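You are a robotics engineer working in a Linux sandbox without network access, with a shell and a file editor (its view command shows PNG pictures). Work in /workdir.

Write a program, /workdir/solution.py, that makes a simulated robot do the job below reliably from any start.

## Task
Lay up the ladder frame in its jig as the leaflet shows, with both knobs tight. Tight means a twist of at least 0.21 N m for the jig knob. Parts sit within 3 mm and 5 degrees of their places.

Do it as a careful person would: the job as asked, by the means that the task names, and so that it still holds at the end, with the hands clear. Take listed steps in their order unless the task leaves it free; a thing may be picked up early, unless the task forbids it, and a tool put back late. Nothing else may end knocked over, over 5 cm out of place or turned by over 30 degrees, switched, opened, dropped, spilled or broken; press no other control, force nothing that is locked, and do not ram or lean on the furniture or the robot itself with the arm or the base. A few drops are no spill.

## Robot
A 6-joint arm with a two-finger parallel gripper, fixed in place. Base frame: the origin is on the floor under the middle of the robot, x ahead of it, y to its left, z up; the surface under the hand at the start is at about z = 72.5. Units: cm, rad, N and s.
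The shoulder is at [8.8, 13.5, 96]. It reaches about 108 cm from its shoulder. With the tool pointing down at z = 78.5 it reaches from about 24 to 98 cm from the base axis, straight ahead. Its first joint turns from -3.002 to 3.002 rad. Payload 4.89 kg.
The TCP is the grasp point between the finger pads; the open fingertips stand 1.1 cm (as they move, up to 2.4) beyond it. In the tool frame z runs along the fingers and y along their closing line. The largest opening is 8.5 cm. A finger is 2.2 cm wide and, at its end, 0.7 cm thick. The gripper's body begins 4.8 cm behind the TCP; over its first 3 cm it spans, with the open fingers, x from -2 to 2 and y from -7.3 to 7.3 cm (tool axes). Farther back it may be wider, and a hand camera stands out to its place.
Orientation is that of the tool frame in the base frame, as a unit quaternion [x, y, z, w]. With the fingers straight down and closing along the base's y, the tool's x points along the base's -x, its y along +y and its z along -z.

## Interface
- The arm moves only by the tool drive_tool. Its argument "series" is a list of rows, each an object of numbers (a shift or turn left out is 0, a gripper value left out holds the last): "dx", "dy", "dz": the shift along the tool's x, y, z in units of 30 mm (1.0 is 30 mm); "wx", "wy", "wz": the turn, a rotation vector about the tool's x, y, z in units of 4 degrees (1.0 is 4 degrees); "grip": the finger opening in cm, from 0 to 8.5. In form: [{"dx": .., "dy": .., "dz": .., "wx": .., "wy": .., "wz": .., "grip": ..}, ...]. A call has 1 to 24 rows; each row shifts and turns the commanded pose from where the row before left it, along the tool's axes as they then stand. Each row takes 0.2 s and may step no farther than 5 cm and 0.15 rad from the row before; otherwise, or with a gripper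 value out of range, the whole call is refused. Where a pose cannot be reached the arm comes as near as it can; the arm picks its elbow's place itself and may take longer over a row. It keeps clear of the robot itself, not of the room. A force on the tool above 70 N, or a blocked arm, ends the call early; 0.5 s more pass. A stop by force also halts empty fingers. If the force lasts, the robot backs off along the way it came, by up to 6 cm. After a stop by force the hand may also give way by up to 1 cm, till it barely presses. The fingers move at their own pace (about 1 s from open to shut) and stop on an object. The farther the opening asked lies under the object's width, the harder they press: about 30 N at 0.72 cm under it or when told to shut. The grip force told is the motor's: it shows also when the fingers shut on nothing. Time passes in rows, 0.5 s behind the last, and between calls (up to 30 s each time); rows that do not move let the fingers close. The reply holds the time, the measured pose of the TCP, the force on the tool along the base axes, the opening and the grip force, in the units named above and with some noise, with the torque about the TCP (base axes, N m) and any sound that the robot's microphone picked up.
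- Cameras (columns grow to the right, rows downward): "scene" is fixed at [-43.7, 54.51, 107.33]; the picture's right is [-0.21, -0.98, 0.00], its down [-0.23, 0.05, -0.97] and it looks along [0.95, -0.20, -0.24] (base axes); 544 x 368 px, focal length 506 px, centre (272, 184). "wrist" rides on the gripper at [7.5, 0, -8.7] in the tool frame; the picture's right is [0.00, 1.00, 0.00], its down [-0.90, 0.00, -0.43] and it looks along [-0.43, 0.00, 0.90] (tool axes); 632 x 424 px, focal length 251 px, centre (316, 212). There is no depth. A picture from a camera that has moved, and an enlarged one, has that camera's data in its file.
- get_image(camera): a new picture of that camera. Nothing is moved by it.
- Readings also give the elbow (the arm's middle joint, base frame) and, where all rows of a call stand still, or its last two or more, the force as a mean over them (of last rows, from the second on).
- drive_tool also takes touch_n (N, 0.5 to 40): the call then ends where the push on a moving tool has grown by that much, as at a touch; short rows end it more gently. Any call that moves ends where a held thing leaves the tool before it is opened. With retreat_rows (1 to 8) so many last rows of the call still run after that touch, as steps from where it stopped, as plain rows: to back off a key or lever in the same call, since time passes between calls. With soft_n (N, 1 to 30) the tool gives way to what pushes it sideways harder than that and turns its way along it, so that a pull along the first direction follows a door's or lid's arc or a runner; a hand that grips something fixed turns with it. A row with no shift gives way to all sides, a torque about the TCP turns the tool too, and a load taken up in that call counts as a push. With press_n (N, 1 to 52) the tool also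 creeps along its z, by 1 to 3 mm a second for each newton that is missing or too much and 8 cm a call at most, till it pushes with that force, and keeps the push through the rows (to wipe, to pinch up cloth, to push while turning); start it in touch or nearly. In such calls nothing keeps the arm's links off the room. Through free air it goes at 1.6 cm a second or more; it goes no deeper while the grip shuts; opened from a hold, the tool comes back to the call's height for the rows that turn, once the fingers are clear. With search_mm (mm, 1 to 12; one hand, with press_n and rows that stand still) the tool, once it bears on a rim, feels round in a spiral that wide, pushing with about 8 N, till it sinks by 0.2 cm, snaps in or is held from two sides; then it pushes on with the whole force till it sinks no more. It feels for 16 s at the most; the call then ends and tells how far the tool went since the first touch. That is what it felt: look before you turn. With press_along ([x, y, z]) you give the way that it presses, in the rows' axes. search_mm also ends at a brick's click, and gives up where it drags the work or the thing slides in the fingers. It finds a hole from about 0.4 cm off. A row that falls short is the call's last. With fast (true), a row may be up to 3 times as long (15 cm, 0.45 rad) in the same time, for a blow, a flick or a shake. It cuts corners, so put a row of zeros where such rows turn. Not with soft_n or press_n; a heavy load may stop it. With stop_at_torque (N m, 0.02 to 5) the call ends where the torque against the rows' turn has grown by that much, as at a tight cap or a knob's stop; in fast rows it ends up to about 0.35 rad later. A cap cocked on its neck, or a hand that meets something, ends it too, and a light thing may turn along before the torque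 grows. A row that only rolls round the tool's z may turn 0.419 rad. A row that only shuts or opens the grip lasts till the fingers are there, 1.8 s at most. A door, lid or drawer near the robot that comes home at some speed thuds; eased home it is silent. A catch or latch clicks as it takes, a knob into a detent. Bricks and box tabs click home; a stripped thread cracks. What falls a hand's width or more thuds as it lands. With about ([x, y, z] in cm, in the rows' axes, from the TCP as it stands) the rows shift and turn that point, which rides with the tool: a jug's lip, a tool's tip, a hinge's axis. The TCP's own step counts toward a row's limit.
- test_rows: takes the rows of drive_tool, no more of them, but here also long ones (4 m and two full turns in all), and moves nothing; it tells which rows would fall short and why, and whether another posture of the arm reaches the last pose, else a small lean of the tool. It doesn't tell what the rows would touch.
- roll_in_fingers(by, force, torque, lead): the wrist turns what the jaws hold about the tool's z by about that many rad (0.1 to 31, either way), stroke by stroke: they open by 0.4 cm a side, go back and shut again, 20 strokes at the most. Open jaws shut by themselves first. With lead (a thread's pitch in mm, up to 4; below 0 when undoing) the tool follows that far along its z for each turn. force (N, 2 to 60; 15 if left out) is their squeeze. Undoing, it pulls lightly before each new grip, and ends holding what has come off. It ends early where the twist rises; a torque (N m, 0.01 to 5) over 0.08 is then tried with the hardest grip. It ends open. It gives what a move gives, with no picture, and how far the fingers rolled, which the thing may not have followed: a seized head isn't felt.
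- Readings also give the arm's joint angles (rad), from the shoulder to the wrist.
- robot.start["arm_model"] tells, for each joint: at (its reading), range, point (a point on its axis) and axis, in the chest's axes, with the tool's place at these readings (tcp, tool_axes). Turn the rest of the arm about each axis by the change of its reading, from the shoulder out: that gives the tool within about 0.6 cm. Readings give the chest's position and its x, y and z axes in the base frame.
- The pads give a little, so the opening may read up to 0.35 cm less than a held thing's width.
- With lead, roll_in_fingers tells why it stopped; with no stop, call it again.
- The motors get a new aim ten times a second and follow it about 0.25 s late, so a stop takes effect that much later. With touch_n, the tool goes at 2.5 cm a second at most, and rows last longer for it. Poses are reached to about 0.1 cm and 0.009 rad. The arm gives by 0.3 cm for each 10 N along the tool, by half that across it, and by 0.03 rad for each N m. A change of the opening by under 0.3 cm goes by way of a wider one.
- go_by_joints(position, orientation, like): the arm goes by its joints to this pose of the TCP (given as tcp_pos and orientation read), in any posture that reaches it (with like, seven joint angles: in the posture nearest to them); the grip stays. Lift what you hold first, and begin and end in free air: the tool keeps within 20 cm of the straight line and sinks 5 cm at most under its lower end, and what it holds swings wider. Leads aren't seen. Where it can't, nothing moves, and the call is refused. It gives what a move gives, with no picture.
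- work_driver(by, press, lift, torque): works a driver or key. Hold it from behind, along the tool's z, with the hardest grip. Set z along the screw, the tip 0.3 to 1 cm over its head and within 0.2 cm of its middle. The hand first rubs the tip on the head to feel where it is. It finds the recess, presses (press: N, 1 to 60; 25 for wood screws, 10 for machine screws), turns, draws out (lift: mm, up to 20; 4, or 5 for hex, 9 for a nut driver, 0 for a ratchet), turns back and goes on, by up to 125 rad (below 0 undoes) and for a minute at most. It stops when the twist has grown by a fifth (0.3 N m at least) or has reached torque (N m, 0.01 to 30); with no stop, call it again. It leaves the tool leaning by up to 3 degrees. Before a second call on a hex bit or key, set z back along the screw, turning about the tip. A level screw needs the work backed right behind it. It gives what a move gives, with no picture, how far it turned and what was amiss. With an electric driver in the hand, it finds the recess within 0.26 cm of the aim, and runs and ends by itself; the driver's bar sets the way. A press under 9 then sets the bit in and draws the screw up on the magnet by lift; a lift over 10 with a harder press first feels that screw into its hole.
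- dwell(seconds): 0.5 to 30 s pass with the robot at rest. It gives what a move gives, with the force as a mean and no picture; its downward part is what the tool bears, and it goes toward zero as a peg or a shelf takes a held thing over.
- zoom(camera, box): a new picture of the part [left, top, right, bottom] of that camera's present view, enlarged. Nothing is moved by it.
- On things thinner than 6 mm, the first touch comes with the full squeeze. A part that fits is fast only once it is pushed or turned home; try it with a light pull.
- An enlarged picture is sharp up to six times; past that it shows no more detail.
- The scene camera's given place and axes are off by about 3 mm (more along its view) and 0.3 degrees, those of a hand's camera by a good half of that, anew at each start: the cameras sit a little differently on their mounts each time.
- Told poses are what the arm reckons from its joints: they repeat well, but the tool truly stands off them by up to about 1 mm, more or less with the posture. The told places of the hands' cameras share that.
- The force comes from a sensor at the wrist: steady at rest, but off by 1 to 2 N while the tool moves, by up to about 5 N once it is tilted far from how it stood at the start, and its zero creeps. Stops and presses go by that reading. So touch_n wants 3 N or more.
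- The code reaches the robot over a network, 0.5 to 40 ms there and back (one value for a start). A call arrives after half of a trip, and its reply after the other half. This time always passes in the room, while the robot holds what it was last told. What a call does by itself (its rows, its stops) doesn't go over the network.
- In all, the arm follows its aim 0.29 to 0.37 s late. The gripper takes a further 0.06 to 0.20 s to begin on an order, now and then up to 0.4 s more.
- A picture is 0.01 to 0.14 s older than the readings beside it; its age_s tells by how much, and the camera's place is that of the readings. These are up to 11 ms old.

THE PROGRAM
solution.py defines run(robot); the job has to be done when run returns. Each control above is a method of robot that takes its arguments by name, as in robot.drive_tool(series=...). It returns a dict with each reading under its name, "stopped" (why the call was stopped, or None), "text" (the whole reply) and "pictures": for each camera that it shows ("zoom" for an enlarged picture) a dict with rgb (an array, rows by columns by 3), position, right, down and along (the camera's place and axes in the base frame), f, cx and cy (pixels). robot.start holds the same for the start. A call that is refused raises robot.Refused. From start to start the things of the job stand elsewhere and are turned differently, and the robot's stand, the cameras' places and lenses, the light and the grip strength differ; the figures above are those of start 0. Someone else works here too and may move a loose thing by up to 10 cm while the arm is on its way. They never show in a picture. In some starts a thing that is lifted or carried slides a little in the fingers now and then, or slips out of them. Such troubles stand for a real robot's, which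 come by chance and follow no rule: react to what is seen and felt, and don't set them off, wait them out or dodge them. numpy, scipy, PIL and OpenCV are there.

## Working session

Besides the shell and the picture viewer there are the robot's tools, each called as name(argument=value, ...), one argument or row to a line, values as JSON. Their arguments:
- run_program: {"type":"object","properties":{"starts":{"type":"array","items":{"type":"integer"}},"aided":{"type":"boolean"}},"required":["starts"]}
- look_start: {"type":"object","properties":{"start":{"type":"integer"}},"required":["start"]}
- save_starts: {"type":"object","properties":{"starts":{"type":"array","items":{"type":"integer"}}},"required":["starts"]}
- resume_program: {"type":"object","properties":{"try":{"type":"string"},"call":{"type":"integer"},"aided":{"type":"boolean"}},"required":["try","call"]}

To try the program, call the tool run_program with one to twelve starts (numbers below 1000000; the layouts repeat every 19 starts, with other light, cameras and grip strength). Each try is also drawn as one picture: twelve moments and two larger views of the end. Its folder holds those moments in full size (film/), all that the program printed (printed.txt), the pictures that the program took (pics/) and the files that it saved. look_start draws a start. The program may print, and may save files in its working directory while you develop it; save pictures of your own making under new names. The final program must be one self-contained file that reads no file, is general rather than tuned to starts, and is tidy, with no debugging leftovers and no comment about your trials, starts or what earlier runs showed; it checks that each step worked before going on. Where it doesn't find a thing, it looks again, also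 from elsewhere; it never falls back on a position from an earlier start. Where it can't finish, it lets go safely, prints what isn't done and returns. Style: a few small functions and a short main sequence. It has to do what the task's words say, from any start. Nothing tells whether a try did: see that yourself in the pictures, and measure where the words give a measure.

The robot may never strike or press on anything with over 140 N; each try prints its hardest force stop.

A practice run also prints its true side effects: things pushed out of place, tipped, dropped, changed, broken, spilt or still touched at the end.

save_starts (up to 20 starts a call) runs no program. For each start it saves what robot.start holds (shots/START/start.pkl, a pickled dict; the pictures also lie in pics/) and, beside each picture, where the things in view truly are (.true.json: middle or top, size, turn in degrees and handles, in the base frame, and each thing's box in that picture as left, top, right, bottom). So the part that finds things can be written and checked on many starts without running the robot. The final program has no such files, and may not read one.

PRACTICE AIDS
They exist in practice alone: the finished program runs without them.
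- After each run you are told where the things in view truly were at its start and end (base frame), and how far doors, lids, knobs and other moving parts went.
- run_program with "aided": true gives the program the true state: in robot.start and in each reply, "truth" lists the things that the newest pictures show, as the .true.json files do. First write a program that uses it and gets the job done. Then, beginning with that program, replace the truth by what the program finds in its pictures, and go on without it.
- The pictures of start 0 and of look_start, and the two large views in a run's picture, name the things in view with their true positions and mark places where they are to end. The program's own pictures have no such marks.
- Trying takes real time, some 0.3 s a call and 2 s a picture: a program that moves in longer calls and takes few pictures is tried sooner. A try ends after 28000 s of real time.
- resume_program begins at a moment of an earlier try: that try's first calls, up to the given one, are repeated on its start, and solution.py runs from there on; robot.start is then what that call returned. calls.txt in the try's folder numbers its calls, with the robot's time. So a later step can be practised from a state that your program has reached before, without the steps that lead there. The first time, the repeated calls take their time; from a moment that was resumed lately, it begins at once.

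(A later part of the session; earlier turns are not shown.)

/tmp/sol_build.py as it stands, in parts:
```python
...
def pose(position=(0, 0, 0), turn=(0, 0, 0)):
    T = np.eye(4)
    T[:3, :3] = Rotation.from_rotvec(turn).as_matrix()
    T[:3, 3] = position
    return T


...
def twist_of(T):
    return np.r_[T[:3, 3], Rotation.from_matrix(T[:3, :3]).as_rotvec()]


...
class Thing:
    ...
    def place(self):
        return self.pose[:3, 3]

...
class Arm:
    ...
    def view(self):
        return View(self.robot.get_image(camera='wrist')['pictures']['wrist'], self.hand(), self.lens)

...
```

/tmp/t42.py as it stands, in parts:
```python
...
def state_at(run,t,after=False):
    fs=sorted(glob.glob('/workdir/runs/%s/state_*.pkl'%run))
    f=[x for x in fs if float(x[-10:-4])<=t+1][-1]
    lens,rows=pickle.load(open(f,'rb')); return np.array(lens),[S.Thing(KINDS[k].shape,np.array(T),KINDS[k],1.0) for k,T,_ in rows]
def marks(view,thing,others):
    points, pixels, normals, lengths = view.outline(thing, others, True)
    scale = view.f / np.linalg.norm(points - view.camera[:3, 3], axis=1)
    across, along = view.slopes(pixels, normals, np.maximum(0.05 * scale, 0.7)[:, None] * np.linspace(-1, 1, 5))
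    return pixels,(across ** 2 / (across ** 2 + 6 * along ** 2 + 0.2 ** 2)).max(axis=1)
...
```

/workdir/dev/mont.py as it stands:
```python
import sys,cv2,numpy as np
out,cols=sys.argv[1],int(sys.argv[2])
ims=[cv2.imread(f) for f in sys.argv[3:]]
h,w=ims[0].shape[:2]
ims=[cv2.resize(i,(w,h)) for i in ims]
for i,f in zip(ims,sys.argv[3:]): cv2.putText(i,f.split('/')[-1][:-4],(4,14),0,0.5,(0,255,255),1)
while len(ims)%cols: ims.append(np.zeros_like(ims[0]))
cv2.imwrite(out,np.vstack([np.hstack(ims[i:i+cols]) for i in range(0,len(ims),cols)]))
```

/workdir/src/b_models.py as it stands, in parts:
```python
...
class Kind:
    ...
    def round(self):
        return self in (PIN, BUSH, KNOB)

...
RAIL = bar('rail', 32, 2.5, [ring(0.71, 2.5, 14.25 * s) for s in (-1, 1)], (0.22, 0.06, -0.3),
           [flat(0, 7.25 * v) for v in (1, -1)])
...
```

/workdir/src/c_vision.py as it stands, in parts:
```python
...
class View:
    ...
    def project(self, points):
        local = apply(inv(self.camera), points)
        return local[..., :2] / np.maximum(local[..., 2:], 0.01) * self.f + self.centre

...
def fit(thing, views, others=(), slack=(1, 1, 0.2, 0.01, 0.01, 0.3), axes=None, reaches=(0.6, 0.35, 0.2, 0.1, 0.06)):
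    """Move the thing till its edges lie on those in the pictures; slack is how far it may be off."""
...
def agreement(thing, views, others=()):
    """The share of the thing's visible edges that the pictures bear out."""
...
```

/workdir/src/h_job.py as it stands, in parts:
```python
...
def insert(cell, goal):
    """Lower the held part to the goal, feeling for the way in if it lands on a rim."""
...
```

```bash
cd /workdir; cat src/c_vision.py src/d_detect.py
```

```text
# ---------------------------------------------------------------- measuring in pictures

class View:
    """A picture of the wrist camera, with the hand as it stood."""

    def __init__(self, picture, hand, lens):
        self.told = np.eye(4)
        self.told[:3] = np.array([picture[key] for key in ('right', 'down', 'along', 'position')]).T
        self.told = pose(self.told[:3, 3], twist_of(self.told)[3:])
        self.hand, self.lens, self.f = hand, lens, picture['f']
        self.centre = np.array([picture['cx'], picture['cy']]) - 0.5
        self.size = np.array(picture['rgb'].shape[1::-1])
        self.image = cv2.GaussianBlur(np.sqrt(picture['rgb'].astype(np.float32)), (0, 0), 0.8)
        self.unexplained = np.ones(self.size[::-1], np.float32)

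    def without(self, things):
        """The same view, in which the edges of these things do not count."""
        view, mask = copy(self), np.ones(self.size[::-1], np.uint8)
        for thing in things:
            points, pixels, normals, _ = self.outline(thing, things, True)
            scales = self.f / norm(points - self.camera[:3, 3], axis=1)
            if thing.kind is LEAFLET:
                mask &= cv2.resize(np.uint8(self.free_of(thing, 0)), self.size)
            for pixel, half, scale in zip(pixels, 0.2 * normals[:, ::-1] * (-1, 1), scales):
                ends = np.round([pixel - half * scale, pixel + half * scale]).astype(int)
                cv2.line(mask, *ends.tolist(), 0, max(2, int(0.16 * scale)))
        view.unexplained = mask.astype(np.float32)
        return view

    @property
    def camera(self):
        return self.told @ self.lens

    @cached_property
    def rays(self):
        """The directions of every fourth pixel."""
        pixels = np.stack(np.meshgrid(*(np.arange(2, side, 4) for side in self.size)), axis=-1)
        return unit(np.dstack([(pixels - self.centre) / self.f, np.ones(pixels.shape[:2])]) @ self.camera[:3, :3].T)

    def free_of(self, thing, swell):
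        eye = self.camera[:3, 3]
        return ~thing.hides(eye + 150 * self.rays.reshape(-1, 3), eye, swell).reshape(self.rays.shape[:2])

    @cached_property
    def worth(self):
        """How much each pixel tells of the bench: nothing where the hand is, little at a slant."""
        worth = (self.free_of(self.hand, 0.25) * np.maximum(-self.rays[..., 2], 0) ** 4).astype(np.float32)
        return cv2.resize(cv2.erode(worth, np.ones((3, 3)), borderValue=0), self.size)

    def merit(self, point):
        """How well the view shows that point."""
        if not self.shows(point):
            return 0
        column, row = self.project(point).astype(int)
        return np.sqrt(self.worth[row, column]) * self.f / norm(point - self.camera[:3, 3])

    def project(self, points):
        local = apply(inv(self.camera), points)
        return local[..., :2] / np.maximum(local[..., 2:], 0.01) * self.f + self.centre

    def shows(self, points, margin=4):
        pixels = self.project(points)
        return np.all((pixels > margin) & (pixels < self.size - margin), axis=-1)

    def sample(self, pixels):
        return cv2.remap(self.image, pixels.astype(np.float32), None, cv2.INTER_CUBIC)

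    def visible(self, points, others):
        """Which points are in the picture, with neither the hand nor the others before them."""
        shown, eye = self.shows(points), self.camera[:3, 3]
        for other in [self.hand, *others]:
            shown[shown] = ~other.hides(points[shown], eye, 0.12 if other is self.hand else -0.02)
        return shown

    def outline(self, thing, others, streaks=False):
        """The thing's visible edge points, their pixels, and the edges' normals and lengths in the picture."""
        index = thing.shape.seen_from(apply(inv(thing.pose), self.camera[:3, 3]), streaks and abs(thing.pose[2, 2]) < 0.7)
        others = [other for other in others if other is not thing]
        index = index[self.visible(apply(thing.pose, thing.shape.points[index]), others)]
        points = apply(thing.pose, thing.shape.points[index])
        pixels = self.project(points)
        along = self.project(points + thing.shape.along[index] @ thing.pose[:3, :3].T) - pixels
        return points, pixels, unit(along)[:, ::-1] * (1, -1), norm(along, axis=1)

    def slopes(self, pixels, normals, offsets):
        """How steeply the picture changes across the edges and along them, at these offsets."""
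        along = normals[:, ::-1] * (-1, 1)
        line = pixels[:, None] + offsets[..., None] * normals[:, None]
        patch = [[self.sample(line + (a * along + n * normals)[:, None]) for n in (-0.5, 0.5)] for a in (-1, 1)]
        (a, b), (c, d) = patch
        return norm(b + d - a - c, axis=2) / 2, norm(c + d - a - b, axis=2) / 4

    def edges(self, thing, others, reach):
        """A row for each edge point: the point, the way that moves it across its edge, the miss,
        the width of the search and the weight."""
        points, pixels, normals, _ = self.outline(thing, others)
        if len(points) == 0:
            return np.zeros((0, 9))
        local = apply(inv(self.camera), points)
        scale = self.f / local[:, 2]
        steps = np.linspace(-1, 1, 21)
        span = np.maximum(reach * scale, 2.5)
        across, along = self.slopes(pixels, normals, span[:, None] * steps)
        strength = np.maximum(across - along, 0)
        peak = (across[:, 1:-1] >= across[:, 2:]) & (across[:, 1:-1] > across[:, :-2])
        merit = peak * strength[:, 1:-1] / (strength[:, 1:-1] + 1.5) * np.exp(-steps[1:-1] ** 2)
        rows, best = np.arange(len(points)), merit.argmax(axis=1) + 1
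        before, at, after = (across[rows, best + k] for k in (-1, 0, 1))
        fraction = np.clip(0.5 * (before - after) / np.minimum(before - 2 * at + after, -1e-6), -1, 1)
        miss = (steps[best] + 0.1 * fraction) * span / scale
        weight = peak[rows, best - 1] * np.tanh(strength[rows, best] / 0.4) ** 2 / (0.05 ** 2 + (1.5 / scale) ** 2)
        push = np.c_[normals, -np.sum(normals * local[:, :2], axis=1) / local[:, 2]] @ self.camera[:3, :3].T
        return np.c_[points, push, miss, span / scale, weight]


def rates(edges, frame):
    """How the misses change as the edge points shift and turn in the frame's axes."""
    points, push = edges[:, :3], edges[:, 3:6]
    return np.c_[push @ frame[:3, :3], np.cross(points - frame[:3, 3], push) @ frame[:3, :3]]


def best_step(J, edges, slack, offset):
    """Robust least squares: the step that removes the misses without straying far beyond the slack."""
    miss, span, weight = edges[:, 6:].T
    stiffness, step = np.diag(1 / np.square(slack)), np.zeros(len(slack))
    for width in (0.6, 0.4, 0.25, 0.2, 0.2):
        weighted = J.T * weight / (1 + ((miss - J @ step) / (width * span)) ** 2)
        step = np.linalg.solve(weighted @ J + stiffness, weighted @ miss - stiffness @ offset)
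    return step


def fit(thing, views, others=(), slack=(1, 1, 0.2, 0.01, 0.01, 0.3), axes=None, reaches=(0.6, 0.35, 0.2, 0.1, 0.06)):
    """Move the thing till its edges lie on those in the pictures; slack is how far it may be off."""
    frame, moved = np.eye(4) if axes is None else axes.copy(), np.zeros(6)
    for reach in reaches:
        frame[:3, 3] = thing.place
        edges = np.vstack([np.zeros((0, 9))] + [view.edges(thing, others, reach) for view in views])
        step = best_step(rates(edges, frame), edges, slack, moved)
        thing.pose = frame @ pose(step[:3], step[3:]) @ inv(frame) @ thing.pose
        moved += step
    thing.score = agreement(thing, views, others)
    return thing


def agreement(thing, views, others=()):
    """The share of the thing's visible edges that the pictures bear out."""
    found, length = 0.0, 2.0
    for view in views:
        points, pixels, normals, lengths = view.outline(thing, others, True)
        if len(points):
            scale = view.f / norm(points - view.camera[:3, 3], axis=1)
            across, along = view.slopes(pixels, normals, np.maximum(0.05 * scale, 0.7)[:, None] * np.linspace(-1, 1, 5))
            marks = (across ** 2 / (across ** 2 + 6 * along ** 2 + 0.2 ** 2)).max(axis=1)
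            marks *= 0.4 + 0.6 * view.unexplained[tuple(pixels.round().astype(int).T[::-1])]
            found, length = found + marks @ (lengths / scale), length + np.sum(lengths / scale)
    return float(found / length)


def calibrate(jig, views, lens):
    """Fit the jig's pose and the camera's error on its mount together."""
    slack, moved = [5, 5, 0.03, 0.002, 0.002, 0.3] + [0.2] * 3 + [0.004] * 3, np.zeros(12)
    for reach in (1.2, 0.9, 0.6, 0.4, 0.3, 0.2, 0.12, 0.08, 0.06):
        frame = pose(jig.place)
        edges = [view.edges(jig, (), reach) for view in views]
        J = np.vstack([np.c_[rates(rows, frame), -rates(rows, view.camera)] for rows, view in zip(edges, views)])
        step = best_step(J, np.vstack(edges), slack, moved)
        jig.pose = frame @ pose(step[:3], step[3:6]) @ inv(frame) @ jig.pose
        lens[:] = lens @ pose(step[6:9], step[9:])
        moved += step
    jig.score = agreement(jig, views)


def heading(T):
    return np.arctan2(T[1, 0], T[0, 0])


# ---------------------------------------------------------------- finding things

def tint_of(rooted):
    red, green, blue = np.moveaxis(np.log(rooted ** 2 + 8), -1, 0)
    return np.stack([red - green, blue - green, green], axis=-1)


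def likeness(tint, kind):
    spread = np.array([0.12, 0.1, 0.4]) + 0.25 * np.abs(kind.tint)
    return np.exp(-0.5 * np.sum(((tint - kind.tint) / spread) ** 2, axis=-1))


def resting(kind, height):
    """The poses in which the part may rest on a surface at that height."""
    poses = [pose(turn=turn) for turn in [(0, 0, 0), *kind.tumbles]]
    return [flat(z=height - apply(T, kind.shape.corners)[:, 2].min()) @ T for T in poses]


def best_views(thing, views, count=5):
    return sorted(views, key=lambda view: -view.merit(thing.place))[:count]


def is_apart(thing, others):
    return all(thing.gap_to(other) > (-0.2 if other.kind is thing.kind else -0.45) for other in others)


def is_borne(thing, others, play):
    """Whether the thing is over the bench, and rests on it or against one of the others."""
    height = apply(thing.pose, thing.shape.corners)[:, 2].min() - BENCH
    depths = [apply(inv(other.pose), thing.place)[1] for other in others if other.kind is JIG]
    if height < -play or not all(FRONT - 2 < depth < BACK for depth in depths):
        return False
    return height < play or any(thing.gap_to(other) < play for other in others if other.kind is not LEAFLET)


def likeliest(fits, others):
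    """The best of the fits that can be true; if none can, one without a score."""
    fits = sorted(fits, key=lambda thing: -thing.rank)
    return next((thing for thing in fits if is_apart(thing, others) and is_borne(thing, others, 0.35)),
                replace(fits[0], score=0))


def refit(part, views, others):
    """The best of many fits of a part that may lean any way; one that rests level is preferred."""
    axis = part.pose[:3, 2 * part.kind.round]
    middle = flat(*apply(part.pose, part.shape.middles[0]), np.arctan2(axis[1], axis[0]))
    fits = [fit(replace(part), views, others, (1, 1, 0.5, 0.001, 0.001, 0.2))]
    fits[0].score += 0.03
    for tilt, roll in product(np.array([0, -1, 1, -2, 2]) * (0.15 if part.kind.size[0] > 5 else 0.3), (0, -0.4, 0.4)):
        guess = replace(part, pose=middle @ pose(turn=(roll, tilt, 0)) @ inv(middle) @ part.pose)
        fits.append(fit(guess, views, others, (1, 1, 1, 0.2, 0.2, 0.2), reaches=(1.0, 0.6, 0.35, 0.2, 0.1, 0.06)))
    return likeliest(fits, others)


def refit_bar(bar, views, others):
    """A bar's long edges tell neither how far along it lies nor which side is up: try the choices."""
    middle = pose(bar.shape.middles[0])
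    guesses = (replace(bar, pose=bar.kind.righted(bar.pose @ middle @ pose((shift, 0, 0), roll) @ inv(middle)))
               for shift, roll in product(np.arange(-4, 5) / 2, [(0, 0, 0), *bar.kind.tumbles]))
    return likeliest([fit(guess, views, others, (0.5, 0.5, 0.3, 0.03, 0.03, 0.03)) for guess in guesses], others)


class Chart:
    """An area of the bench as the views show it from above, at any height, less the known things."""
    CELL = 0.2

    def __init__(self, views, frame, size, known):
        self.views, self.known, self.levels = [view.without(known) for view in views], list(known), {}
        self.cells = [fft.next_fast_len(int(side / self.CELL)) for side in size]
        self.frame = frame @ flat(*(-self.CELL / 2 * np.array(self.cells)))
        tints = np.vstack([tint_of(view.image[:300:4, ::4]).reshape(-1, 3) for view in views])
        self.bench = np.median(tints[(tints[:, 0] < -0.08) & (tints[:, 1] < -0.02)], axis=0)

    def overhead(self, view, z):
        """The view laid on the level z, how much each cell of it is worth, and where its edges count."""
        local = (inv(view.camera) @ self.frame @ flat(z=z))[:3, [0, 1, 3]] * (self.CELL, self.CELL, 1)
        warp = np.array([[view.f, 0, view.centre[0]], [0, view.f, view.centre[1]], [0, 0, 1]]) @ local
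        image, worth, new = (cv2.warpPerspective(layer, warp, self.cells, flags=cv2.INTER_LINEAR | cv2.WARP_INVERSE_MAP)
                             for layer in (view.image, view.worth, view.unexplained))
        shown = (worth[2::5, 2::5] > 0).astype(np.float32)
        rows, columns = np.nonzero(shown)
        points = apply(self.frame, np.c_[(5 * np.c_[columns, rows] + 2) * self.CELL, np.full(len(rows), z)])
        for screen in self.known:
            if screen.kind not in PARTS:
                shown[rows, columns] *= ~screen.hides(points, view.camera[:3, 3], -0.3)
        return image, worth * cv2.resize(shown, self.cells), new

    def level(self, z):
        """The spectrum of the edges' doubled directions, and the tints, averaged over the views."""
        z = round(z * 2) / 2
        if z not in self.levels:
            edges, colours, cover = 0, 0, 0
            for view in self.views:
                image, worth, new = self.overhead(view, z)
                gx, gy = cv2.Sobel(image, -1, 1, 0), cv2.Sobel(image, -1, 0, 1)
                xx, yy, xy = (cv2.transform(term, np.ones((1, 3))) for term in (gx * gx, gy * gy, gx * gy))
                edges = edges + (xx - yy + 2j * xy) * (worth * new / (xx + yy + 12))
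                colours, cover = colours + image * worth[..., None], cover + worth
            self.levels[z] = fft.fft2(edges / (cover + 0.1)), tint_of(colours / (cover[..., None] + 1e-6)) - self.bench
        return self.levels[z]

    def stamp(self, points, weights):
        """The spectrum with which a pattern of weighted points is matched."""
        stamp, cells = np.zeros(self.cells[::-1], np.complex64), np.round(points / self.CELL)
        np.add.at(stamp, (cells.imag.astype(int) % len(stamp), cells.real.astype(int) % len(stamp.T)), weights)
        return fft.fft2(stamp).conj() / np.float32(abs(weights).sum())

    def guesses(self, kind, rest):
        """The poses, best first, at which outline and colour match a part that rests this way."""
        shape, eye = kind.shape, apply(inv(rest), (0, 0, 1000))
        index = shape.seen_from(eye, True)
        points, along = apply(rest, shape.points[index]), (shape.along[index] @ rest[:2, :3].T) @ (1, 1j)
        height = points[:, 2].min() if kind is LEAFLET else np.average(points[:, 2], weights=abs(along))
        keep = (abs(points[:, 2] - height) < 1.2) & (abs(along) > 0.01)
        outline, along = points[keep, :2] @ (1, 1j), along[keep]
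        grid = box(*(np.arange(side.min(), side.max(), self.CELL) for side in points.T[:2]), [-1])
        inside = grid[shape.hides(apply(inv(rest), grid), eye, -0.12), :2] @ (1, 1j)
        upright = abs(rest[2, 2]) > 0.9
        span = 1.2 if kind is LEAFLET else 2 * np.pi if kind is RACK or kind.stem and not upright else np.pi
        turns = 1 if upright and kind.round else int(span * abs(outline).max() / 0.7) + 8
        edges, tints = self.level(height)
        colours = fft.fft2(likeness(tints, kind).astype(np.float32))
        best, yaws = np.zeros((2, *self.cells[::-1]), np.float32)
        for yaw in (np.arange(turns) - turns // 2) * span / turns:
            spin = np.exp(1j * yaw)
            by_edges = fft.ifft2(edges * self.stamp(outline * spin, -(along * spin) ** 2 / abs(along))).real
            match = by_edges * (0.2 + fft.ifft2(colours * self.stamp(inside * spin, np.ones(len(inside)))).real)
            yaws[match > best] = yaw
            best = np.maximum(best, match)
        rows, columns = np.nonzero((best == cv2.dilate(best, np.ones((7, 7)))) & (best > 0.05))
        for r, c in sorted(zip(rows, columns), key=lambda cell: -best[cell])[:60]:
            yield Thing(shape, self.frame @ flat(c * self.CELL, r * self.CELL, 0, yaws[r, c]) @ rest, kind, best[r, c])

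    def matches(self, kind, count, heights, places=()):
        """Where a thing of that kind may be: so many guesses for each way of resting, and the given places."""
        guesses = [Thing(kind.shape, T, kind) for T in places]
        for rest in (rest for height in heights for rest in resting(kind, height)):
            guesses += islice((guess for guess in self.guesses(kind, rest)
                               if is_borne(guess, self.known, 0.7) and is_apart(guess, self.known)), count)
        for thing in guesses:
            views = best_views(thing, self.views)
            reaches = (3, 2, 1.2, 0.6, 0.3) if kind is LEAFLET else (0.6, 0.35, 0.2, 0.1)
            fit(thing, views, self.known, (2, 2, 0.003, 0.0003, 0.0003, 0.2), reaches=reaches)
            thing.score = thing.rank * (0.4 + 0.6 * self.colour_match(thing, views))
        return guesses

    def colour_match(self, thing, views):
        """How well the thing's top has the colour of its kind, from 0 to 1."""
        corners = apply(thing.pose, thing.shape.solids[0])
        top = corners[corners[:, 2] > corners[:, 2].max() - 0.7]
        points = np.vstack([top + share * (top.mean(axis=0) - top) for share in (0.2, 0.35, 0.5)]) + 0.05 * UP
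        marks = [np.zeros(1)]
        for view in views:
            shown = points[view.visible(points, self.known)]
            if len(shown):
                marks.append(likeness(tint_of(view.sample(view.project(shown)[None]))[0] - self.bench, thing.kind))
        return min(1.0, np.concatenate(marks).mean() / 0.5) if thing.kind is not LEAFLET else 1.0
```

```bash
cd /workdir; cat src/e_arm.py src/f_plan.py
```

```text
# ---------------------------------------------------------------- the arm

def tool_pose(position, yaw, pitch=0):
    """The fingers point down, leaning by pitch toward the heading yaw."""
    return flat(*position, yaw) @ pose(turn=(0, np.pi - pitch, 0))


def posture(T):
    """For a pose of the tool: how far the arm is stretched, and the angles of its first and last joint."""
    wrist = T[:3, 3] - 24.2 * T[:3, 2] - (6, 0, 96)
    first = np.arctan2(wrist[1], wrist[0]) - np.arcsin(min(1, 13.3 / norm(wrist[:2])))
    side = np.array([-np.sin(first), np.cos(first), 0])
    back = unit(np.cross(side, T[:3, 2]))
    return norm(wrist + 10 * back - 13.3 * side), first, np.arctan2(-T[:3, 1] @ back, T[:3, 0] @ back)


def reachable(T, spare=1.0):
    stretch, _, last = posture(T)
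    return 20 < stretch < 81 - 1.5 * spare and abs(last) < 3.0 - 0.15 * spare


def lean_and_yaw(T):
    axis = np.cross(-UP, T[:3, 2])
    lean = unit(axis) * np.arctan2(norm(axis), -T[2, 2])
    y = Rotation.from_rotvec(-lean).apply(T[:3, 1])
    return lean, np.arctan2(-y[0], y[1])


def way(start, goal, step):
    """Poses along a straight line; the hand turns the way round that its last joint allows."""
    (lean0, yaw0), (lean1, yaw1) = lean_and_yaw(start), lean_and_yaw(goal)
    _, first, last = np.subtract(posture(goal), posture(start))
    turn = first - last + wrap(yaw1 - yaw0 - first + last)
    shift = goal[:3, 3] - start[:3, 3]
    count = int(max(norm(shift) / step, np.hypot(turn, norm(lean1 - lean0)) / 0.13)) + 1
    return [pose(start[:3, 3] + t * shift, lean0 + t * (lean1 - lean0)) @ tool_pose((0, 0, 0), yaw0 + t * turn)
            for t in np.linspace(0, 1, count + 1)[1:]]


class Arm:
    def __init__(self, robot):
        self.robot, self.lens = robot, np.eye(4)
        self.note({**robot.start, 'stopped': None})

    def note(self, reply, aim=None):
        """Keep the readings. Rows count from the commanded pose, which is reckoned here and drawn to the measured."""
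        self.reply, self.gap = reply, reply['finger_gap']
        self.pose = self.aim = pose(reply['tcp_pos'], Rotation.from_quat(reply['orientation']).as_rotvec())
        if aim is not None and not reply['stopped'] and norm(aim[:3, 3] - self.pose[:3, 3]) < 0.4:
            self.aim = aim @ pose(*np.split(twist_of(inv(aim) @ self.pose) / 2, 2))
        if 'left the tool' in (reply['stopped'] or ''):
            raise Trouble('the part slipped out of the fingers')
        return reply

    def follow(self, poses, **options):
        """Drive through the poses; false where the arm stopped early."""
        for first in range(0, len(poses), 24):
            stretch, rows = poses[first:first + 24], []
            for before, after in zip([self.aim, *stretch], stretch):
                step = twist_of(inv(before) @ after) / np.repeat((3, np.radians(4)), 3)
                rows.append(dict(zip(('dx', 'dy', 'dz', 'wx', 'wy', 'wz'), step.tolist())))
            if self.note(self.robot.drive_tool(series=rows, **options), stretch[-1])['stopped']:
                return False
        return True

    def move(self, *goals, step=4.0):
        poses = [self.aim]
        for goal in goals:
            poses += way(poses[-1], goal, step)
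        if not self.follow(poses[1:]):
            raise Trouble('the arm stopped: %s' % self.reply['stopped'])

    def feel(self, goal, force=5, step=0.4):
        """Move gently; false where the tool touched something on the way."""
        return self.follow(way(self.aim, goal, step), touch_n=force)

    def press(self, force, search):
        """Push straight down, feeling round so many mm for the way in."""
        down = (-UP @ self.pose[:3, :3]).tolist()
        self.note(self.robot.drive_tool(series=[{}] * 3, press_n=force, press_along=down, search_mm=search))

    def grip(self, opening):
        self.note(self.robot.drive_tool(series=[{'grip': float(np.clip(opening, 0, 8.5))}]), self.aim)

    def hand(self):
        return Thing(gripper(round(self.gap, 1)), self.pose)

    def view(self):
        return View(self.robot.get_image(camera='wrist')['pictures']['wrist'], self.hand(), self.lens)

    def enlarge(self, view, points):
        """A closer picture of those of the points that the view shows."""
        pixels = view.project(points[view.shows(points)])
        if len(pixels) == 0:
            return []
        low, high = pixels.min(axis=0), pixels.max(axis=0)
        size = view.size * np.clip(1.3 * ((high - low) / view.size).max(), 0.25, 0.7)
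        corner = np.clip((low + high - size) / 2, 0, view.size - size)
        reply = self.robot.zoom(camera='wrist', box=[int(k) for k in (*corner, *(corner + size))])
        return [View(reply['pictures']['zoom'], view.hand, self.lens)]


# ---------------------------------------------------------------- planning grasps

def raised(T, height):
    return flat(z=height) @ T


class Obstacles:
    def __init__(self, things):
        self.things = things
        self.cloud = np.vstack([apply(thing.pose, thing.shape.cloud) for thing in things] + [np.zeros((0, 3))])
        self.middles = np.array([apply(thing.pose, thing.shape.corners.mean(axis=0)) for thing in things])
        self.radii = np.array([norm(np.ptp(thing.shape.corners, axis=0)) * 0.7 for thing in things])

    def room(self, shape, T, within=1.0):
        """How far a shape at that pose is from the obstacles, up to within."""
        corners = apply(T, shape.corners)
        low, high = corners.min(axis=0) - within, corners.max(axis=0) + within
        near = self.cloud[np.all((self.cloud > low) & (self.cloud < high), axis=1)]
        room = shape.distance(apply(inv(T), near), within).min(initial=within)
        for thing, middle, radius in zip(self.things, self.middles, self.radii):
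            close = corners[norm(corners - middle, axis=1) < radius + within]
            if len(close):
                room = min(room, thing.shape.distance(apply(inv(thing.pose), close), within).min())
        return room

    def crowding(self, T, opening):
        """A cost for how tight it is for the hand to come down to that pose; infinite where it cannot."""
        hand = gripper(round(opening, 1))
        if not (reachable(T) and reachable(raised(T, 12), 0.5)) or apply(T, hand.corners)[:, 2].min() < BENCH + 0.18:
            return np.inf
        if self.room(hand, T) < 0.14:
            return np.inf
        room = min(self.room(hand, raised(T, height)) for height in (0.7, 3))
        return np.inf if room < 0.14 else 1.5 * (1 - room) ** 2


@dataclass
class Grasp:
    tool: np.ndarray             # in the part's frame
    width: float
    cost: float = 0.0
    offset: float = 0.0          # how far from the part's middle it holds
    opening: float = 0.0
    slide: np.ndarray = None     # the shift that frees the part before it is lifted


def grasps_on(kind, hold, up):
    """The grasps on one hold of a part that lies with this direction upward."""
    axis, spans = hold
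    y, width = np.eye(3)[axis], np.ptp(spans[axis])
    level = pose(np.mean(spans, axis=1))
    level[:3, :3] = np.c_[unit(np.cross(y, up)), y, unit(up - y * up[axis])]
    steps = [np.linspace(*span, int(np.ptp(span) / 0.2) + 1) for span in spans]
    steps[axis] = [np.mean(spans[axis])]
    face, middle, corners = (apply(inv(level), points) for points in (box(*steps), kind.shape.middles[0], kind.shape.corners))
    length = face[:, 0].max()
    xs = np.arange(0, length + 0.9, 0.4 if length < 2.5 else 1.5)
    for pitch, x in product(np.arange(-6, 7) * 0.15, np.unique([-xs, xs])):
        near = face[abs(face[:, 0] - x) < 3]
        floor = (corners if length < 2.5 else near)[:, 2].min() + 0.22
        for z in np.unique(np.maximum(floor, np.arange(near[:, 2].min() - 0.95, near[:, 2].max(), 0.4))):
            tip = tool_pose((x, 0, z + 1.1 * abs(np.sin(pitch))), 0, pitch)
            on_pad = (near - tip[:3, 3]) @ tip[:3, :3]
            bite = np.minimum(1.1 - abs(on_pad[:, 0]), -on_pad[:, 2])
            depth = -on_pad[bite > 0, 2].min(initial=0)
            if bite.max() > 0.22 and depth < 3:
                offset = abs(near[bite > 0, 0].mean() - middle[0])
                cost = abs(pitch) + 0.25 * offset + 1.5 * max(0, 1 - bite.max()) ** 2 + 0.25 * abs(depth - 1.7)
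                yield Grasp(level @ tip @ flat(z=-fingertip(width)), width, cost + 0.5 * (hold is not kind.holds[0]), offset)


def grasps_of(part):
    """All grasps on a part as it lies, cheapest first; each with its likes from other sides."""
    kind, up, grasps = part.kind, part.pose[2, :3], []
    upright = up[2] > 0.97
    start = flat(yaw=np.arctan2(up[1], up[0]) * (kind.round and not upright))
    for hold in kind.holds:
        if abs(up @ start[:3, hold[0]]) < 0.65:
            skews = (0, -0.17, 0.17) if kind.round and hold[0] == 2 else (0,)
            options = product(grasps_on(kind, hold, up @ start[:3, :3]), [0] if upright else [0, np.pi], skews)
            grasps += [replace(grasp, tool=start @ grasp.tool @ flat(yaw=half + skew), cost=grasp.cost + 5 * abs(skew))
                       for grasp, half, skew in options]
    for grasp in sorted(grasps, key=lambda grasp: grasp.cost):
        tools = [spin @ grasp.tool for spin in kind.spins]
        down = up @ grasp.tool[:3, 2]
        yield [replace(grasp, tool=tool) for tool in tools if up @ tool[:3, 2] < min(-0.55, down + 0.1)]


def wobbles(kind, tool):
    """Whether it is a knob that the tool, holding it so, would not turn about its own axis."""
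    return kind is KNOB and (tool[2, 2] > -0.997 or norm(tool[:2, 3]) > 0.3)


def placing(kind, grasp, seat, obstacles):
    """The cost and the pose in which the gripped part is best let go at its seat.
    A bush or a lug may be let go a little short of it, to slide home."""
    best = np.inf, None
    if grasp.offset > 2 or wobbles(kind, grasp.tool):
        return best
    hand = gripper(round(grasp.width + 0.9, 1)).corners
    for short, like in product((0, 0.5, 1.0) if kind in (BUSH, LUG) else (0,), kind.likes):
        goal = raised(seat @ like, short + THREAD * (kind is KNOB))
        T = goal @ grasp.tool
        if T[2, 2] < -0.55 and apply(like @ grasp.tool, hand)[:, 2].min() + short > 0.1:
            cost = short + 0.1 * abs(posture(T)[2]) + 0.3 * max(0, posture(T)[0] - 76)
            if cost < best[0]:
                best = min(best, (cost + obstacles.crowding(T, grasp.width + 0.9), goal), key=lambda pair: pair[0])
    return best


def laying(kind, grasp):
    """The cost and the pose in which the gripped part is best laid on the bench: as upright as can be.
    A squat part may be let go on its edge, to tip the rest of the way; at worst, it is let go as it hangs."""
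    lies, options = [(12, tool_pose((0, 0, 0), 0) @ inv(grasp.tool))], []
    for rank, rest in enumerate(resting(kind, BENCH)):
        lie = min((rest @ like for like in kind.likes), key=lambda lie: (lie @ grasp.tool)[2, 2])
        lean = lean_and_yaw(lie @ grasp.tool)[0]
        excess = max(0, norm(lean) - 0.95)
        if excess <= (0.65 if rank == 0 and kind.stem < 1 else 0):
            lies.append((3 * rank + 2 * excess, pose(turn=-excess * unit(lean * (1, kind.round, 0))) @ lie))
    for cost, lie in lies:
        lie[:3, 3] = 0, 0, BENCH - (kind.shape.corners @ lie[2, :3]).min()
        hand = apply(lie @ grasp.tool, gripper(round(grasp.width + 0.9, 1)).corners)
        drop = max(0, BENCH + 0.2 - hand[:, 2].min())
        options.append((cost + 5 * max(0, drop - 0.4), raised(lie, drop)))
    return min(options, key=lambda option: option[0])


def freeing_slides(part, obstacles):
    """The level shifts, shortest first, after which the part can be lifted."""
    body = part.kind.body if part.pose[2, 2] > 0.9 else part.shape
    now = min(0.1, obstacles.room(body, raised(part.pose, 0.3)) - 0.08)
    for length, angle in [(0, 0), *product((0.6, 1.2, 2, 3, 4.5), np.arange(12) * np.pi / 6)]:
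        shift = flat(length * np.cos(angle), length * np.sin(angle))
        stages = [raised(pose(shift[:3, 3] / 2), 0.3)] + [raised(shift, height) for height in (0.3, 1, 2, 3, 4.5)]
        rooms = (obstacles.room(body, stage @ part.pose) for stage in stages)
        if all(room > (now if k < 2 or length == 0 else 0.3) for k, room in enumerate(rooms)):
            yield shift


def picking(part, obstacles, further_cost):
    """The cheapest grasp with which the part can be taken from where it lies, or None."""
    best, least, itself = None, np.inf, Obstacles([part])
    slides = list(islice(freeing_slides(part, obstacles), 8))
    for likes in filter(None, grasps_of(part) if slides else ()):
        if likes[0].cost > least:
            break
        if itself.room(gripper(round(likes[0].width + 0.4, 1)), part.pose @ likes[0].tool) < 0:
            continue
        extra = None
        for grasp, margin in product(likes, (0.7, 0.3)):
            T, cost = part.pose @ grasp.tool, grasp.cost + (0.7 - margin)
            cost += 0.05 * abs(posture(T)[2]) + abs(T[2, 1])
            if cost + (extra or 0) < least:
                cost += obstacles.crowding(T, grasp.width + 2 * margin)
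            if cost + (extra or 0) < least and obstacles.crowding(T, grasp.width) < np.inf:
                extra = further_cost(grasp) if extra is None else extra
                slide = next((shift for shift in slides if obstacles.crowding(shift @ T, grasp.width) < np.inf), None)
                if slide is not None and cost + extra < least:
                    least = cost + extra
                    best = replace(grasp, cost=least, opening=grasp.width + 2 * margin, slide=slide)
    return best


def plan_transfer(part, seat, things):
    """A grasp that serves both to take the part and to seat it, or None."""
    obstacles = Obstacles([thing for thing in things if thing is not part])
    return picking(part, obstacles, lambda grasp: placing(part.kind, grasp, seat, obstacles)[0])


def plan_lift(part, things):
    """A grasp with which the part can be taken and laid on the bench, or None."""
    obstacles = Obstacles([thing for thing in things if thing is not part])
    lever = 2 if part.kind is RAIL else 8.5
    return picking(part, obstacles, lambda grasp: laying(part.kind, grasp)[0] if grasp.offset < lever else np.inf)


def plan_push(bar, things):
    """For a bar that the fingers cannot get round: where they start and end an endwise push that frees it, or None."""
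    others = [thing for thing in things if thing is not bar]
    obstacles, top = Obstacles(others), apply(bar.pose, bar.shape.corners)[:, 2].max()
    for length, side, turn, depth in product((5, 10, 15), (1, -1), (0, np.pi), (1.2, 0.5)):
        ahead = side * unit(bar.pose[:3, 0] * (1, 1, 0))
        behind = apply(bar.pose, bar.shape.middles[0]) - ahead * (bar.kind.size[0] / 2 + 2)
        start = tool_pose((*behind[:2], top - depth + fingertip(0)), heading(bar.pose) + turn)
        shifts = [pose(k * ahead) for k in range(length + 2)]
        moved = replace(bar, pose=shifts[length] @ bar.pose)
        free = all(obstacles.crowding(shift @ start, 0) < np.inf
                   and obstacles.room(bar.shape, raised(shift @ bar.pose, 0.3)) > -0.15 for shift in shifts)
        if free and is_borne(moved, others, 0.35) and plan_lift(moved, others):
            return start, shifts[-1] @ start
    return None


def parking(part, grasp, jig, things):
    """Another, free place on the bench for the gripped part, well within reach. A lying one points across the arm."""
    obstacles, lie = Obstacles([thing for thing in things if thing is not part]), laying(part.kind, grasp)[1]
    spots = [apply(jig.pose, (u, v, 0))[:2] for u, v in product(range(-48, 49, 3), range(-18, 19, 3))]
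    spots = [spot for spot in spots if norm(spot) < 88 and norm(spot - part.place[:2]) > 4]
    options = [(0.2 * norm(spot - part.place[:2]) + 2 * max(0, norm(spot) - 70, 45 - norm(spot)) - 5 * room, room, spot)
               for room, spot in product((6, 4, 2.5, 1.5), spots)]
    for _, room, spot in sorted(options, key=lambda option: option[0]):
        goals = [flat(*spot, 0, yaw) @ lie for yaw in np.arange(12) * np.pi / 6]
        goals.sort(key=lambda goal: abs(goal[:2, 2] @ unit(spot)) * 4 + norm(twist_of(inv(part.pose) @ goal)[3:]))
        for goal in goals:
            on_bench = apply(inv(jig.pose) @ goal, part.shape.corners)[:, 1].min() > FRONT + 2 + room
            if on_bench and obstacles.room(part.shape, goal, room) >= room:
                if obstacles.crowding(goal @ grasp.tool, grasp.width + 0.9) < 0.3:
                    return goal
    raise Trouble('no free place for the %s' % part.kind.name)
```

```bash
cd /workdir; cat dev/picat.py; python dev/picat.py 023_start123 248 278; ls runs/023_start123 | head -30
```

```text
"""picat.py RUN T0 T1: the pictures taken between these times"""
import sys,glob,os
def pictures(run):
    d='/workdir/runs/'+run
    calls=[l.split() for l in open(d+'/calls.txt') if l[0].isdigit()]
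    times=[float(c[1]) for c in calls if c[3] in('get_image','zoom')]
    files=sorted(glob.glob(d+'/pics/*_wrist.png')+glob.glob(d+'/pics/*_zoom.png'),key=lambda f:int(os.path.basename(f).split('_')[0]))
    return list(zip(times[::-1],files[::-1]))[::-1]
if __name__=='__main__':
    print(' '.join(f for t,f in pictures(sys.argv[1]) if float(sys.argv[2])<=t<=float(sys.argv[3]) and (len(sys.argv)<5 or sys.argv[4] in f)))
/workdir/runs/023_start123/pics/195_wrist.png /workdir/runs/023_start123/pics/196_zoom.png /workdir/runs/023_start123/pics/198_wrist.png /workdir/runs/023_start123/pics/199_zoom.png /workdir/runs/023_start123/pics/209_wrist.png /workdir/runs/023_start123/pics/210_zoom.png /workdir/runs/023_start123/pics/212_wrist.png /workdir/runs/023_start123/pics/213_zoom.png /workdir/runs/023_start123/pics/216_wrist.png /workdir/runs/023_start123/pics/217_zoom.png
calls.txt
film
film.png
log.txt
pics
printed.txt
search_0286.4.pkl
search_0349.5.pkl
search_0413.6.pkl
search_0475.9.pkl
search_0516.3.pkl
search_0568.1.pkl
search_0642.8.pkl
search_0702.8.pkl
search_0760.8.pkl
search_0817.1.pkl
search_0895.7.pkl
search_0969.1.pkl
search_1028.5.pkl
search_1063.5.pkl
search_1093.8.pkl
solution.py
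state_0083.8.pkl
state_0114.0.pkl
state_0143.2.pkl
state_0168.3.pkl
state_0197.3.pkl
state_0229.0.pkl
```

```bash
cd /workdir; python dev/mont.py /tmp/m.png 2 runs/023_start123/pics/{199_zoom,210_zoom,213_zoom,217_zoom}.png; tail -c 3000 runs/023_start123/log.txt | cut -c1-200
```

```text
.02, 0.07, 0.0]
 921 host 0.85 [ 0.05 -0.02  0.04]
 922 in hand 0.93 0.93 [ 0.02  0.01  0.01  0.   -0.    0.  ] 2.48 [0.4, 0.2, -4.6] [-0.05, 0.06, 0.01]
 922 host 0.86 [ 0.05 -0.    0.04]
 926 down [-0.09  0.06  0.53] [0.2, 0.0, -4.8] [-0.02, 0.05, -0.01]
 942 searched [-0.1  -0.08 -0.09] [1.4, 1.0, -2.7]  | stops so far: 1, the hardest at 70 N | stopped in row 3: it sank and bears again, or is held from two sides; the commanded pose is now the measure
 944 pushed [0.5, 1.5, -3.9] stopped in row 2: the force on the tool changed by as much as was asked; the commanded pose now lies on the row's line, as far along as the tool got
 950 PLACED rail 0.92 1.41 [ 0.06 -0.13  0.4   0.    0.04  0.  ]
 955 PLACED rail 0.88 1.64 [ 0.03 -0.13  0.47 -0.    0.04  0.  ]
 961 PLACED rail 0.89 1.69 [ 0.03 -0.13  0.49 -0.    0.04  0.  ]
 961 TROUBLE the rail does not sit right 4.48 [ 46.34  38.16 105.61]  | stops so far: 1, the hardest at 70 N
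 969 match rail 0.86 [ 0.06 -7.34 -0.   -0.    0.    0.  ]
 982 seen rail 0.93 [ 0.01 -0.   -0.   -0.    0.   -0.  ] grasp 0.35 2.5 [ 0.06 -7.34  3.86  0.   -3.14  0.  ]
 990 grip 2.48 29.4 [-0.02  0.03 -0.04  0.   -0.    0.  ] [-0.4, -0.3, 0.3] [-0.02, 0.0, -0.03]
 993 in hand 0.92 0.92 [ 0.01  0.01  0.01  0.    0.   -0.  ] 2.48 [0.7, 0.3, -4.5] [-0.06, 0.1, 0.0]
 993 host 0.86 [0.05 0.   0.03]
 994 in hand 0.93 0.93 [ 0.02  0.01  0.01  0.    0.   -0.  ] 2.48 [0.4, 0.5, -4.8] [-0.09, 0.06, 0.01]
 994 host 0.86 [0.05 0.01 0.04]
 999 down [-0.03  0.02 -0.01] [0.7, 0.1, -2.9] [-0.05, 0.15, 0.05]
1000 pushed [2.0, 2.4, -4.0] None
1007 PLACED rail 0.92 1.61 [ 0.02 -0.1   0.47  0.    0.04  0.  ]
1013 PLACED rail 0.88 1.71 [-0.02 -0.12  0.5  -0.01  0.04  0.  ]
1018 PLACED rail 0.89 1.74 [-0.01 -0.13  0.5  -0.01  0.04  0.  ]
1018 TROUBLE the rail does not sit right 4.48 [ 46.19  38.22 105.6 ]  | stops so far: 1, the hardest at 70 N
1028 match rail 0.88 [ 0.   -7.37  0.02 -0.    0.   -0.  ]
1044 seen rail 0.94 [ 0.02  0.02 -0.   -0.    0.    0.  ] grasp 0.35 2.5 [ 0.01 -7.37  3.88 -0.   -3.14  0.  ]
1052 grip 2.48 30.0 [ 0.1   0.01 -0.01  0.    0.01  0.  ] [2.0, 2.1, -0.3] [0.0, 0.08, 0.01]
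1055 TROUBLE the part slipped out of the fingers 0.0 [49.53 35.42 85.65]  | stops so far: 1, the hardest at 70 N | stopped in row 4: the held thing left the tool; the commanded pose is now the measure
1064 match rail 0.52 [-0.05 -7.47  0.02 -0.    0.    0.  ]
1080   close 0.83 [-0.04 -6.22  1.    0.64  0.   -0.  ] [-0.    0.59  0.8 ]
1080 TROUBLE no part for the next seat can be taken 8.51 [ 50.2   31.02 105.18]  | stops so far: 1, the hardest at 70 N
1094 match rail 0.51 [  9.62 -23.08  -2.32   1.57  -0.    -0.  ]
1110   close 0.29 [ 11.51 -22.94  -1.79   1.36  -0.02   0.01] [0.02 0.98 0.2 ]
1110 match rail 0.5 [-0.13 -7.47  0.02 -0.    0.    0.  ]
1123   close 0.83 [-0.06 -6.22  1.03  0.64 -0.    0.  ] [0.  0.6 0.8]
1123 TROUBLE no part for the next seat can be taken 8.51 [ 50.18  31.1  105.19]  | stops so far: 1, the hardest at 70 N
```

View /tmp/m.png

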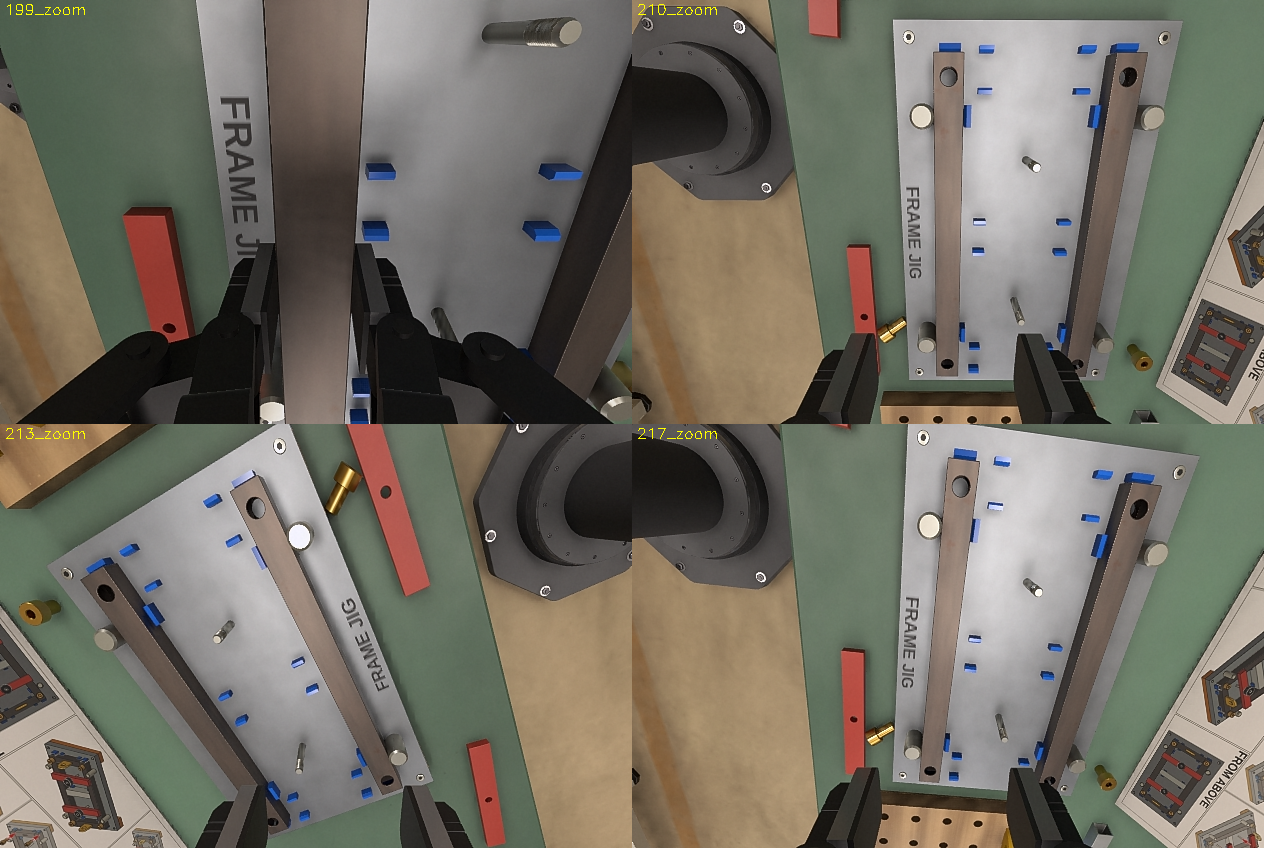

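```bash
cd /workdir; cat /tmp/t42.py; cat dev/load.py; grep -n "get_image\|zoom" runs/023_start123/calls.txt | awk '$2>255 && $2<280' | cut -c1-120
```

```text
import sys,time; sys.path.insert(0,'/workdir/dev')
from cases import *
def state_at(run,t,after=False):
    fs=sorted(glob.glob('/workdir/runs/%s/state_*.pkl'%run))
    f=[x for x in fs if float(x[-10:-4])<=t+1][-1]
    lens,rows=pickle.load(open(f,'rb')); return np.array(lens),[S.Thing(KINDS[k].shape,np.array(T),KINDS[k],1.0) for k,T,_ in rows]
def marks(view,thing,others):
    points, pixels, normals, lengths = view.outline(thing, others, True)
    scale = view.f / np.linalg.norm(points - view.camera[:3, 3], axis=1)
    across, along = view.slopes(pixels, normals, np.maximum(0.05 * scale, 0.7)[:, None] * np.linspace(-1, 1, 5))
    return pixels,(across ** 2 / (across ** 2 + 6 * along ** 2 + 0.2 ** 2)).max(axis=1)
if __name__=='__main__':
  ims=[]
  for run,t in [('017_start5',178),('017_start5',204),('017_start1',230),('021_start15',143),('021_start16',196),('017_start5',174)]:
    lens,things=state_at(run,t)
    P=[p for tt,p in pictures(run) if abs(tt-t)<1.0][-2:]
    V=[view(p,lens,4.5) for p in P]
    z=V[-1]; pins=[x for x in things if x.kind is S.PIN and z.shows(x.place)]
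    pin=min(pins,key=lambda x:np.linalg.norm(z.project(x.place+1.8*S.UP)-z.size/2))
    others=[x for x in things if x is not pin]
    S.fit(pin,V,others,(0.6, 0.6, 0.01, 0.001, 0.001, 0.15)); print(run,t,pin.score,[S.agreement(pin,[v],others) for v in V])
    a=z.rgb[:,:,::-1].copy(); b=a.copy()
    for u,m in zip(*marks(z,pin,others)): cv2.circle(b,tuple(int(round(k)) for k in u),2,(0,int(255*m),int(255*(1-m))),-1)
    c=int(z.project(pin.place+1.8*S.UP)[0]); c=np.clip(c,158,474)
    ims.append(np.hstack([a[:,c-158:c+158],b[:,c-158:c+158]]))
  cv2.imwrite('/tmp/m.png',np.vstack([np.hstack(ims[i:i+2]) for i in range(0,6,2)]))
import sys,glob,json,os,re,cv2,numpy as np,types
ROOT='/workdir'
def build(parts=None):
    src=''.join(open(f).read() for f in sorted(glob.glob(ROOT+'/src/[a-y]_*.py'))+[ROOT+'/dev/x_dev.py'])
    m=types.ModuleType('sol'); sys.modules['sol']=m; open('/tmp/sol_build.py','w').write(src); exec(compile(src,'/tmp/sol_build.py','exec'),m.__dict__); return m
S=build()
def picture(path):
    path=path.replace('.png',''); d=json.load(open(path+'.json')); d['rgb']=cv2.imread(path+'.png')[:,:,::-1].copy(); return d
MOUNT=np.eye(4); a=np.arctan2(.4326,.9016); MOUNT[:3,:3]=np.array([[0,1,0],[-np.cos(a),0,-np.sin(a)],[-np.sin(a),0,np.cos(a)]]).T; MOUNT[:3,3]=(7.5,0,-8.7)
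def view(path,lens,gap=8.5):
    p=picture(path); v=S.View(p,None,lens); v.hand=S.Thing(S.gripper(gap),v.told@np.linalg.inv(MOUNT)); v.rgb=p['rgb']; v.name=os.path.basename(path); return v
def rundir(s): return ROOT+'/runs/%s_start%d'%('009' if s<10 else '010',s)
def survey(s):
    d=rundir(s); lens=np.eye(4); files=sorted(glob.glob(d+'/pics/*_wrist.png')+glob.glob(d+'/pics/*_zoom.png'))
    views=[view(f,lens) for f in files[-26:]]
    x,y,yaw=map(float,open(d+'/printed.txt').read().split()[1:4])
    return views,lens,S.Thing(S.JIG.shape,S.flat(x,y,S.BENCH+S.PLATE,yaw),S.JIG)
def truth(s):
    out={}
    for f in glob.glob(ROOT+'/shots/%d/pics/*.true.json'%s):
        for t in json.load(open(f))['things']: out[(t['name'],tuple(t['centre']))]=t
    return list(out.values())
def draw(v,things,others=(),scale=2,hand=False):
    im=cv2.resize(v.rgb,None,fx=scale,fy=scale,interpolation=cv2.INTER_CUBIC)
    for t in things:
        for u in v.outline(t,others)[1]: cv2.circle(im,tuple(int(round(k)) for k in (u+.5)*scale-.5),1,(255,0,255),-1)
    if hand:
        h=v.hand; P=S.apply(h.pose,h.shape.points[h.shape.seen_from(S.apply(np.linalg.inv(h.pose),v.camera[:3,3]))])
        for u in v.project(P[v.shows(P)]): cv2.circle(im,tuple(int(round(k)) for k in (u+.5)*scale-.5),2,(0,255,255),-1)
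    return im[:,:,::-1]
import pickle
def calibrated(s):
    views,lens,jig=survey(s); jig.pose,lens[:]=pickle.load(open(ROOT+'/dev/calib.pkl','rb'))[s]; return views,lens,jig
np.set_printoptions(precision=3,suppress=True,linewidth=170)
NAMES={'jig pin':'pin','flanged bush':'bush','side rail':'rail','slotted end tube':'end tube'}
def centre(t):
    c=t.shape.corners; return S.apply(t.pose,(c.min(0)+c.max(0))/2)
def truedist(t,tr):
    d=[np.linalg.norm(centre(t)-x['centre']) for x in tr if t.kind.name in x['name'].replace('slotted ','')]
    return min(d) if d else -1
KINDS={k.name:k for k in S.PARTS+(S.RACK,S.LEAFLET,S.JIG)}
def layout(s): return [S.Thing(KINDS[n].shape,p,KINDS[n],1.0) for n,p in pickle.load(open('/workdir/dev/found%d.pkl'%s,'rb'))]
182:182 266.2 s get_image
183:183 266.3 s zoom
185:185 271.6 s get_image
186:186 271.6 s zoom
188:188 277.0 s get_image
189:189 277.0 s zoom
```

```bash
cd /workdir; cat > /tmp/t50.py <<'E'
import sys; sys.path.insert(0,'/tmp'); sys.path.insert(0,'/workdir/dev')
from t42 import *
from dataclasses import replace
run='023_start123'
lens,things=state_at(run,230)
jig=things[0]
rail=min([t for t in things if t.kind is S.RAIL],key=lambda t:t.place[2])
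others=[t for t in things if t is not rail]
seat=jig.pose@S.RAIL.seats[1]
V=[view('/workdir/runs/%s/pics/%s.png'%(run,n),lens,4.5) for n in ('209_wrist','210_zoom','212_wrist','213_zoom','216_wrist','217_zoom')]
ims=[]
for vs in (V[:2],V[:4],V,V[2:]):
  for sl in (0.3,0.3,0.3,0.03,0.03,0.05),(0.3,0.3,0.01,0.001,0.001,0.05):
    r=S.fit(replace(rail,pose=seat),vs,others,sl); print(len(vs),r.score,S.twist_of(np.linalg.inv(seat)@r.pose),[round(S.agreement(r,[v],others),2) for v in V])
    if len(vs)==2:
      for z in V[1],V[3]:
        b=cv2.resize(z.rgb[:,:,::-1],None,fx=2,fy=2,interpolation=cv2.INTER_CUBIC)
        for u,m in zip(*marks(z,r,others)): cv2.circle(b,tuple(int(round(2*k+.5)) for k in u),1,(0,int(255*m),int(255*(1-m))),-1)
        c=int(2*z.project(r.place)[0]); ims.append(b[:,c-150:c+200] if z is V[1] else b[:,450:900])
cv2.imwrite('/tmp/m.png',np.hstack(ims))
E
python /tmp/t50.py
```

```text
2 0.9267052874496403 [ 0.052 -0.081  0.419  0.002  0.037  0.002] [0.91, 0.93, 0.85, 0.82, 0.9, 0.92]
2 0.9338722546895742 [ 0.073 -0.077 -0.     0.     0.     0.001] [0.92, 0.93, 0.92, 0.89, 0.9, 0.92]
4 0.9257870863356362 [ 0.065 -0.061 -0.007 -0.001  0.001  0.001] [0.92, 0.93, 0.92, 0.89, 0.9, 0.92]
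4 0.9263028661374154 [ 0.064 -0.059 -0.001 -0.     0.     0.001] [0.92, 0.93, 0.92, 0.89, 0.9, 0.92]
6 0.9268187421403221 [ 0.076 -0.097  0.016 -0.011  0.003  0.001] [0.92, 0.93, 0.92, 0.9, 0.9, 0.92]
6 0.9262489090350263 [ 0.072 -0.073  0.001 -0.     0.     0.001] [0.92, 0.93, 0.92, 0.89, 0.9, 0.92]
4 0.9211372338087369 [ 0.073 -0.099  0.016 -0.013  0.001  0.001] [0.92, 0.93, 0.92, 0.9, 0.9, 0.92]
4 0.9198409753621392 [ 0.072 -0.072  0.001 -0.     0.     0.001] [0.92, 0.93, 0.92, 0.89, 0.9, 0.92]
```

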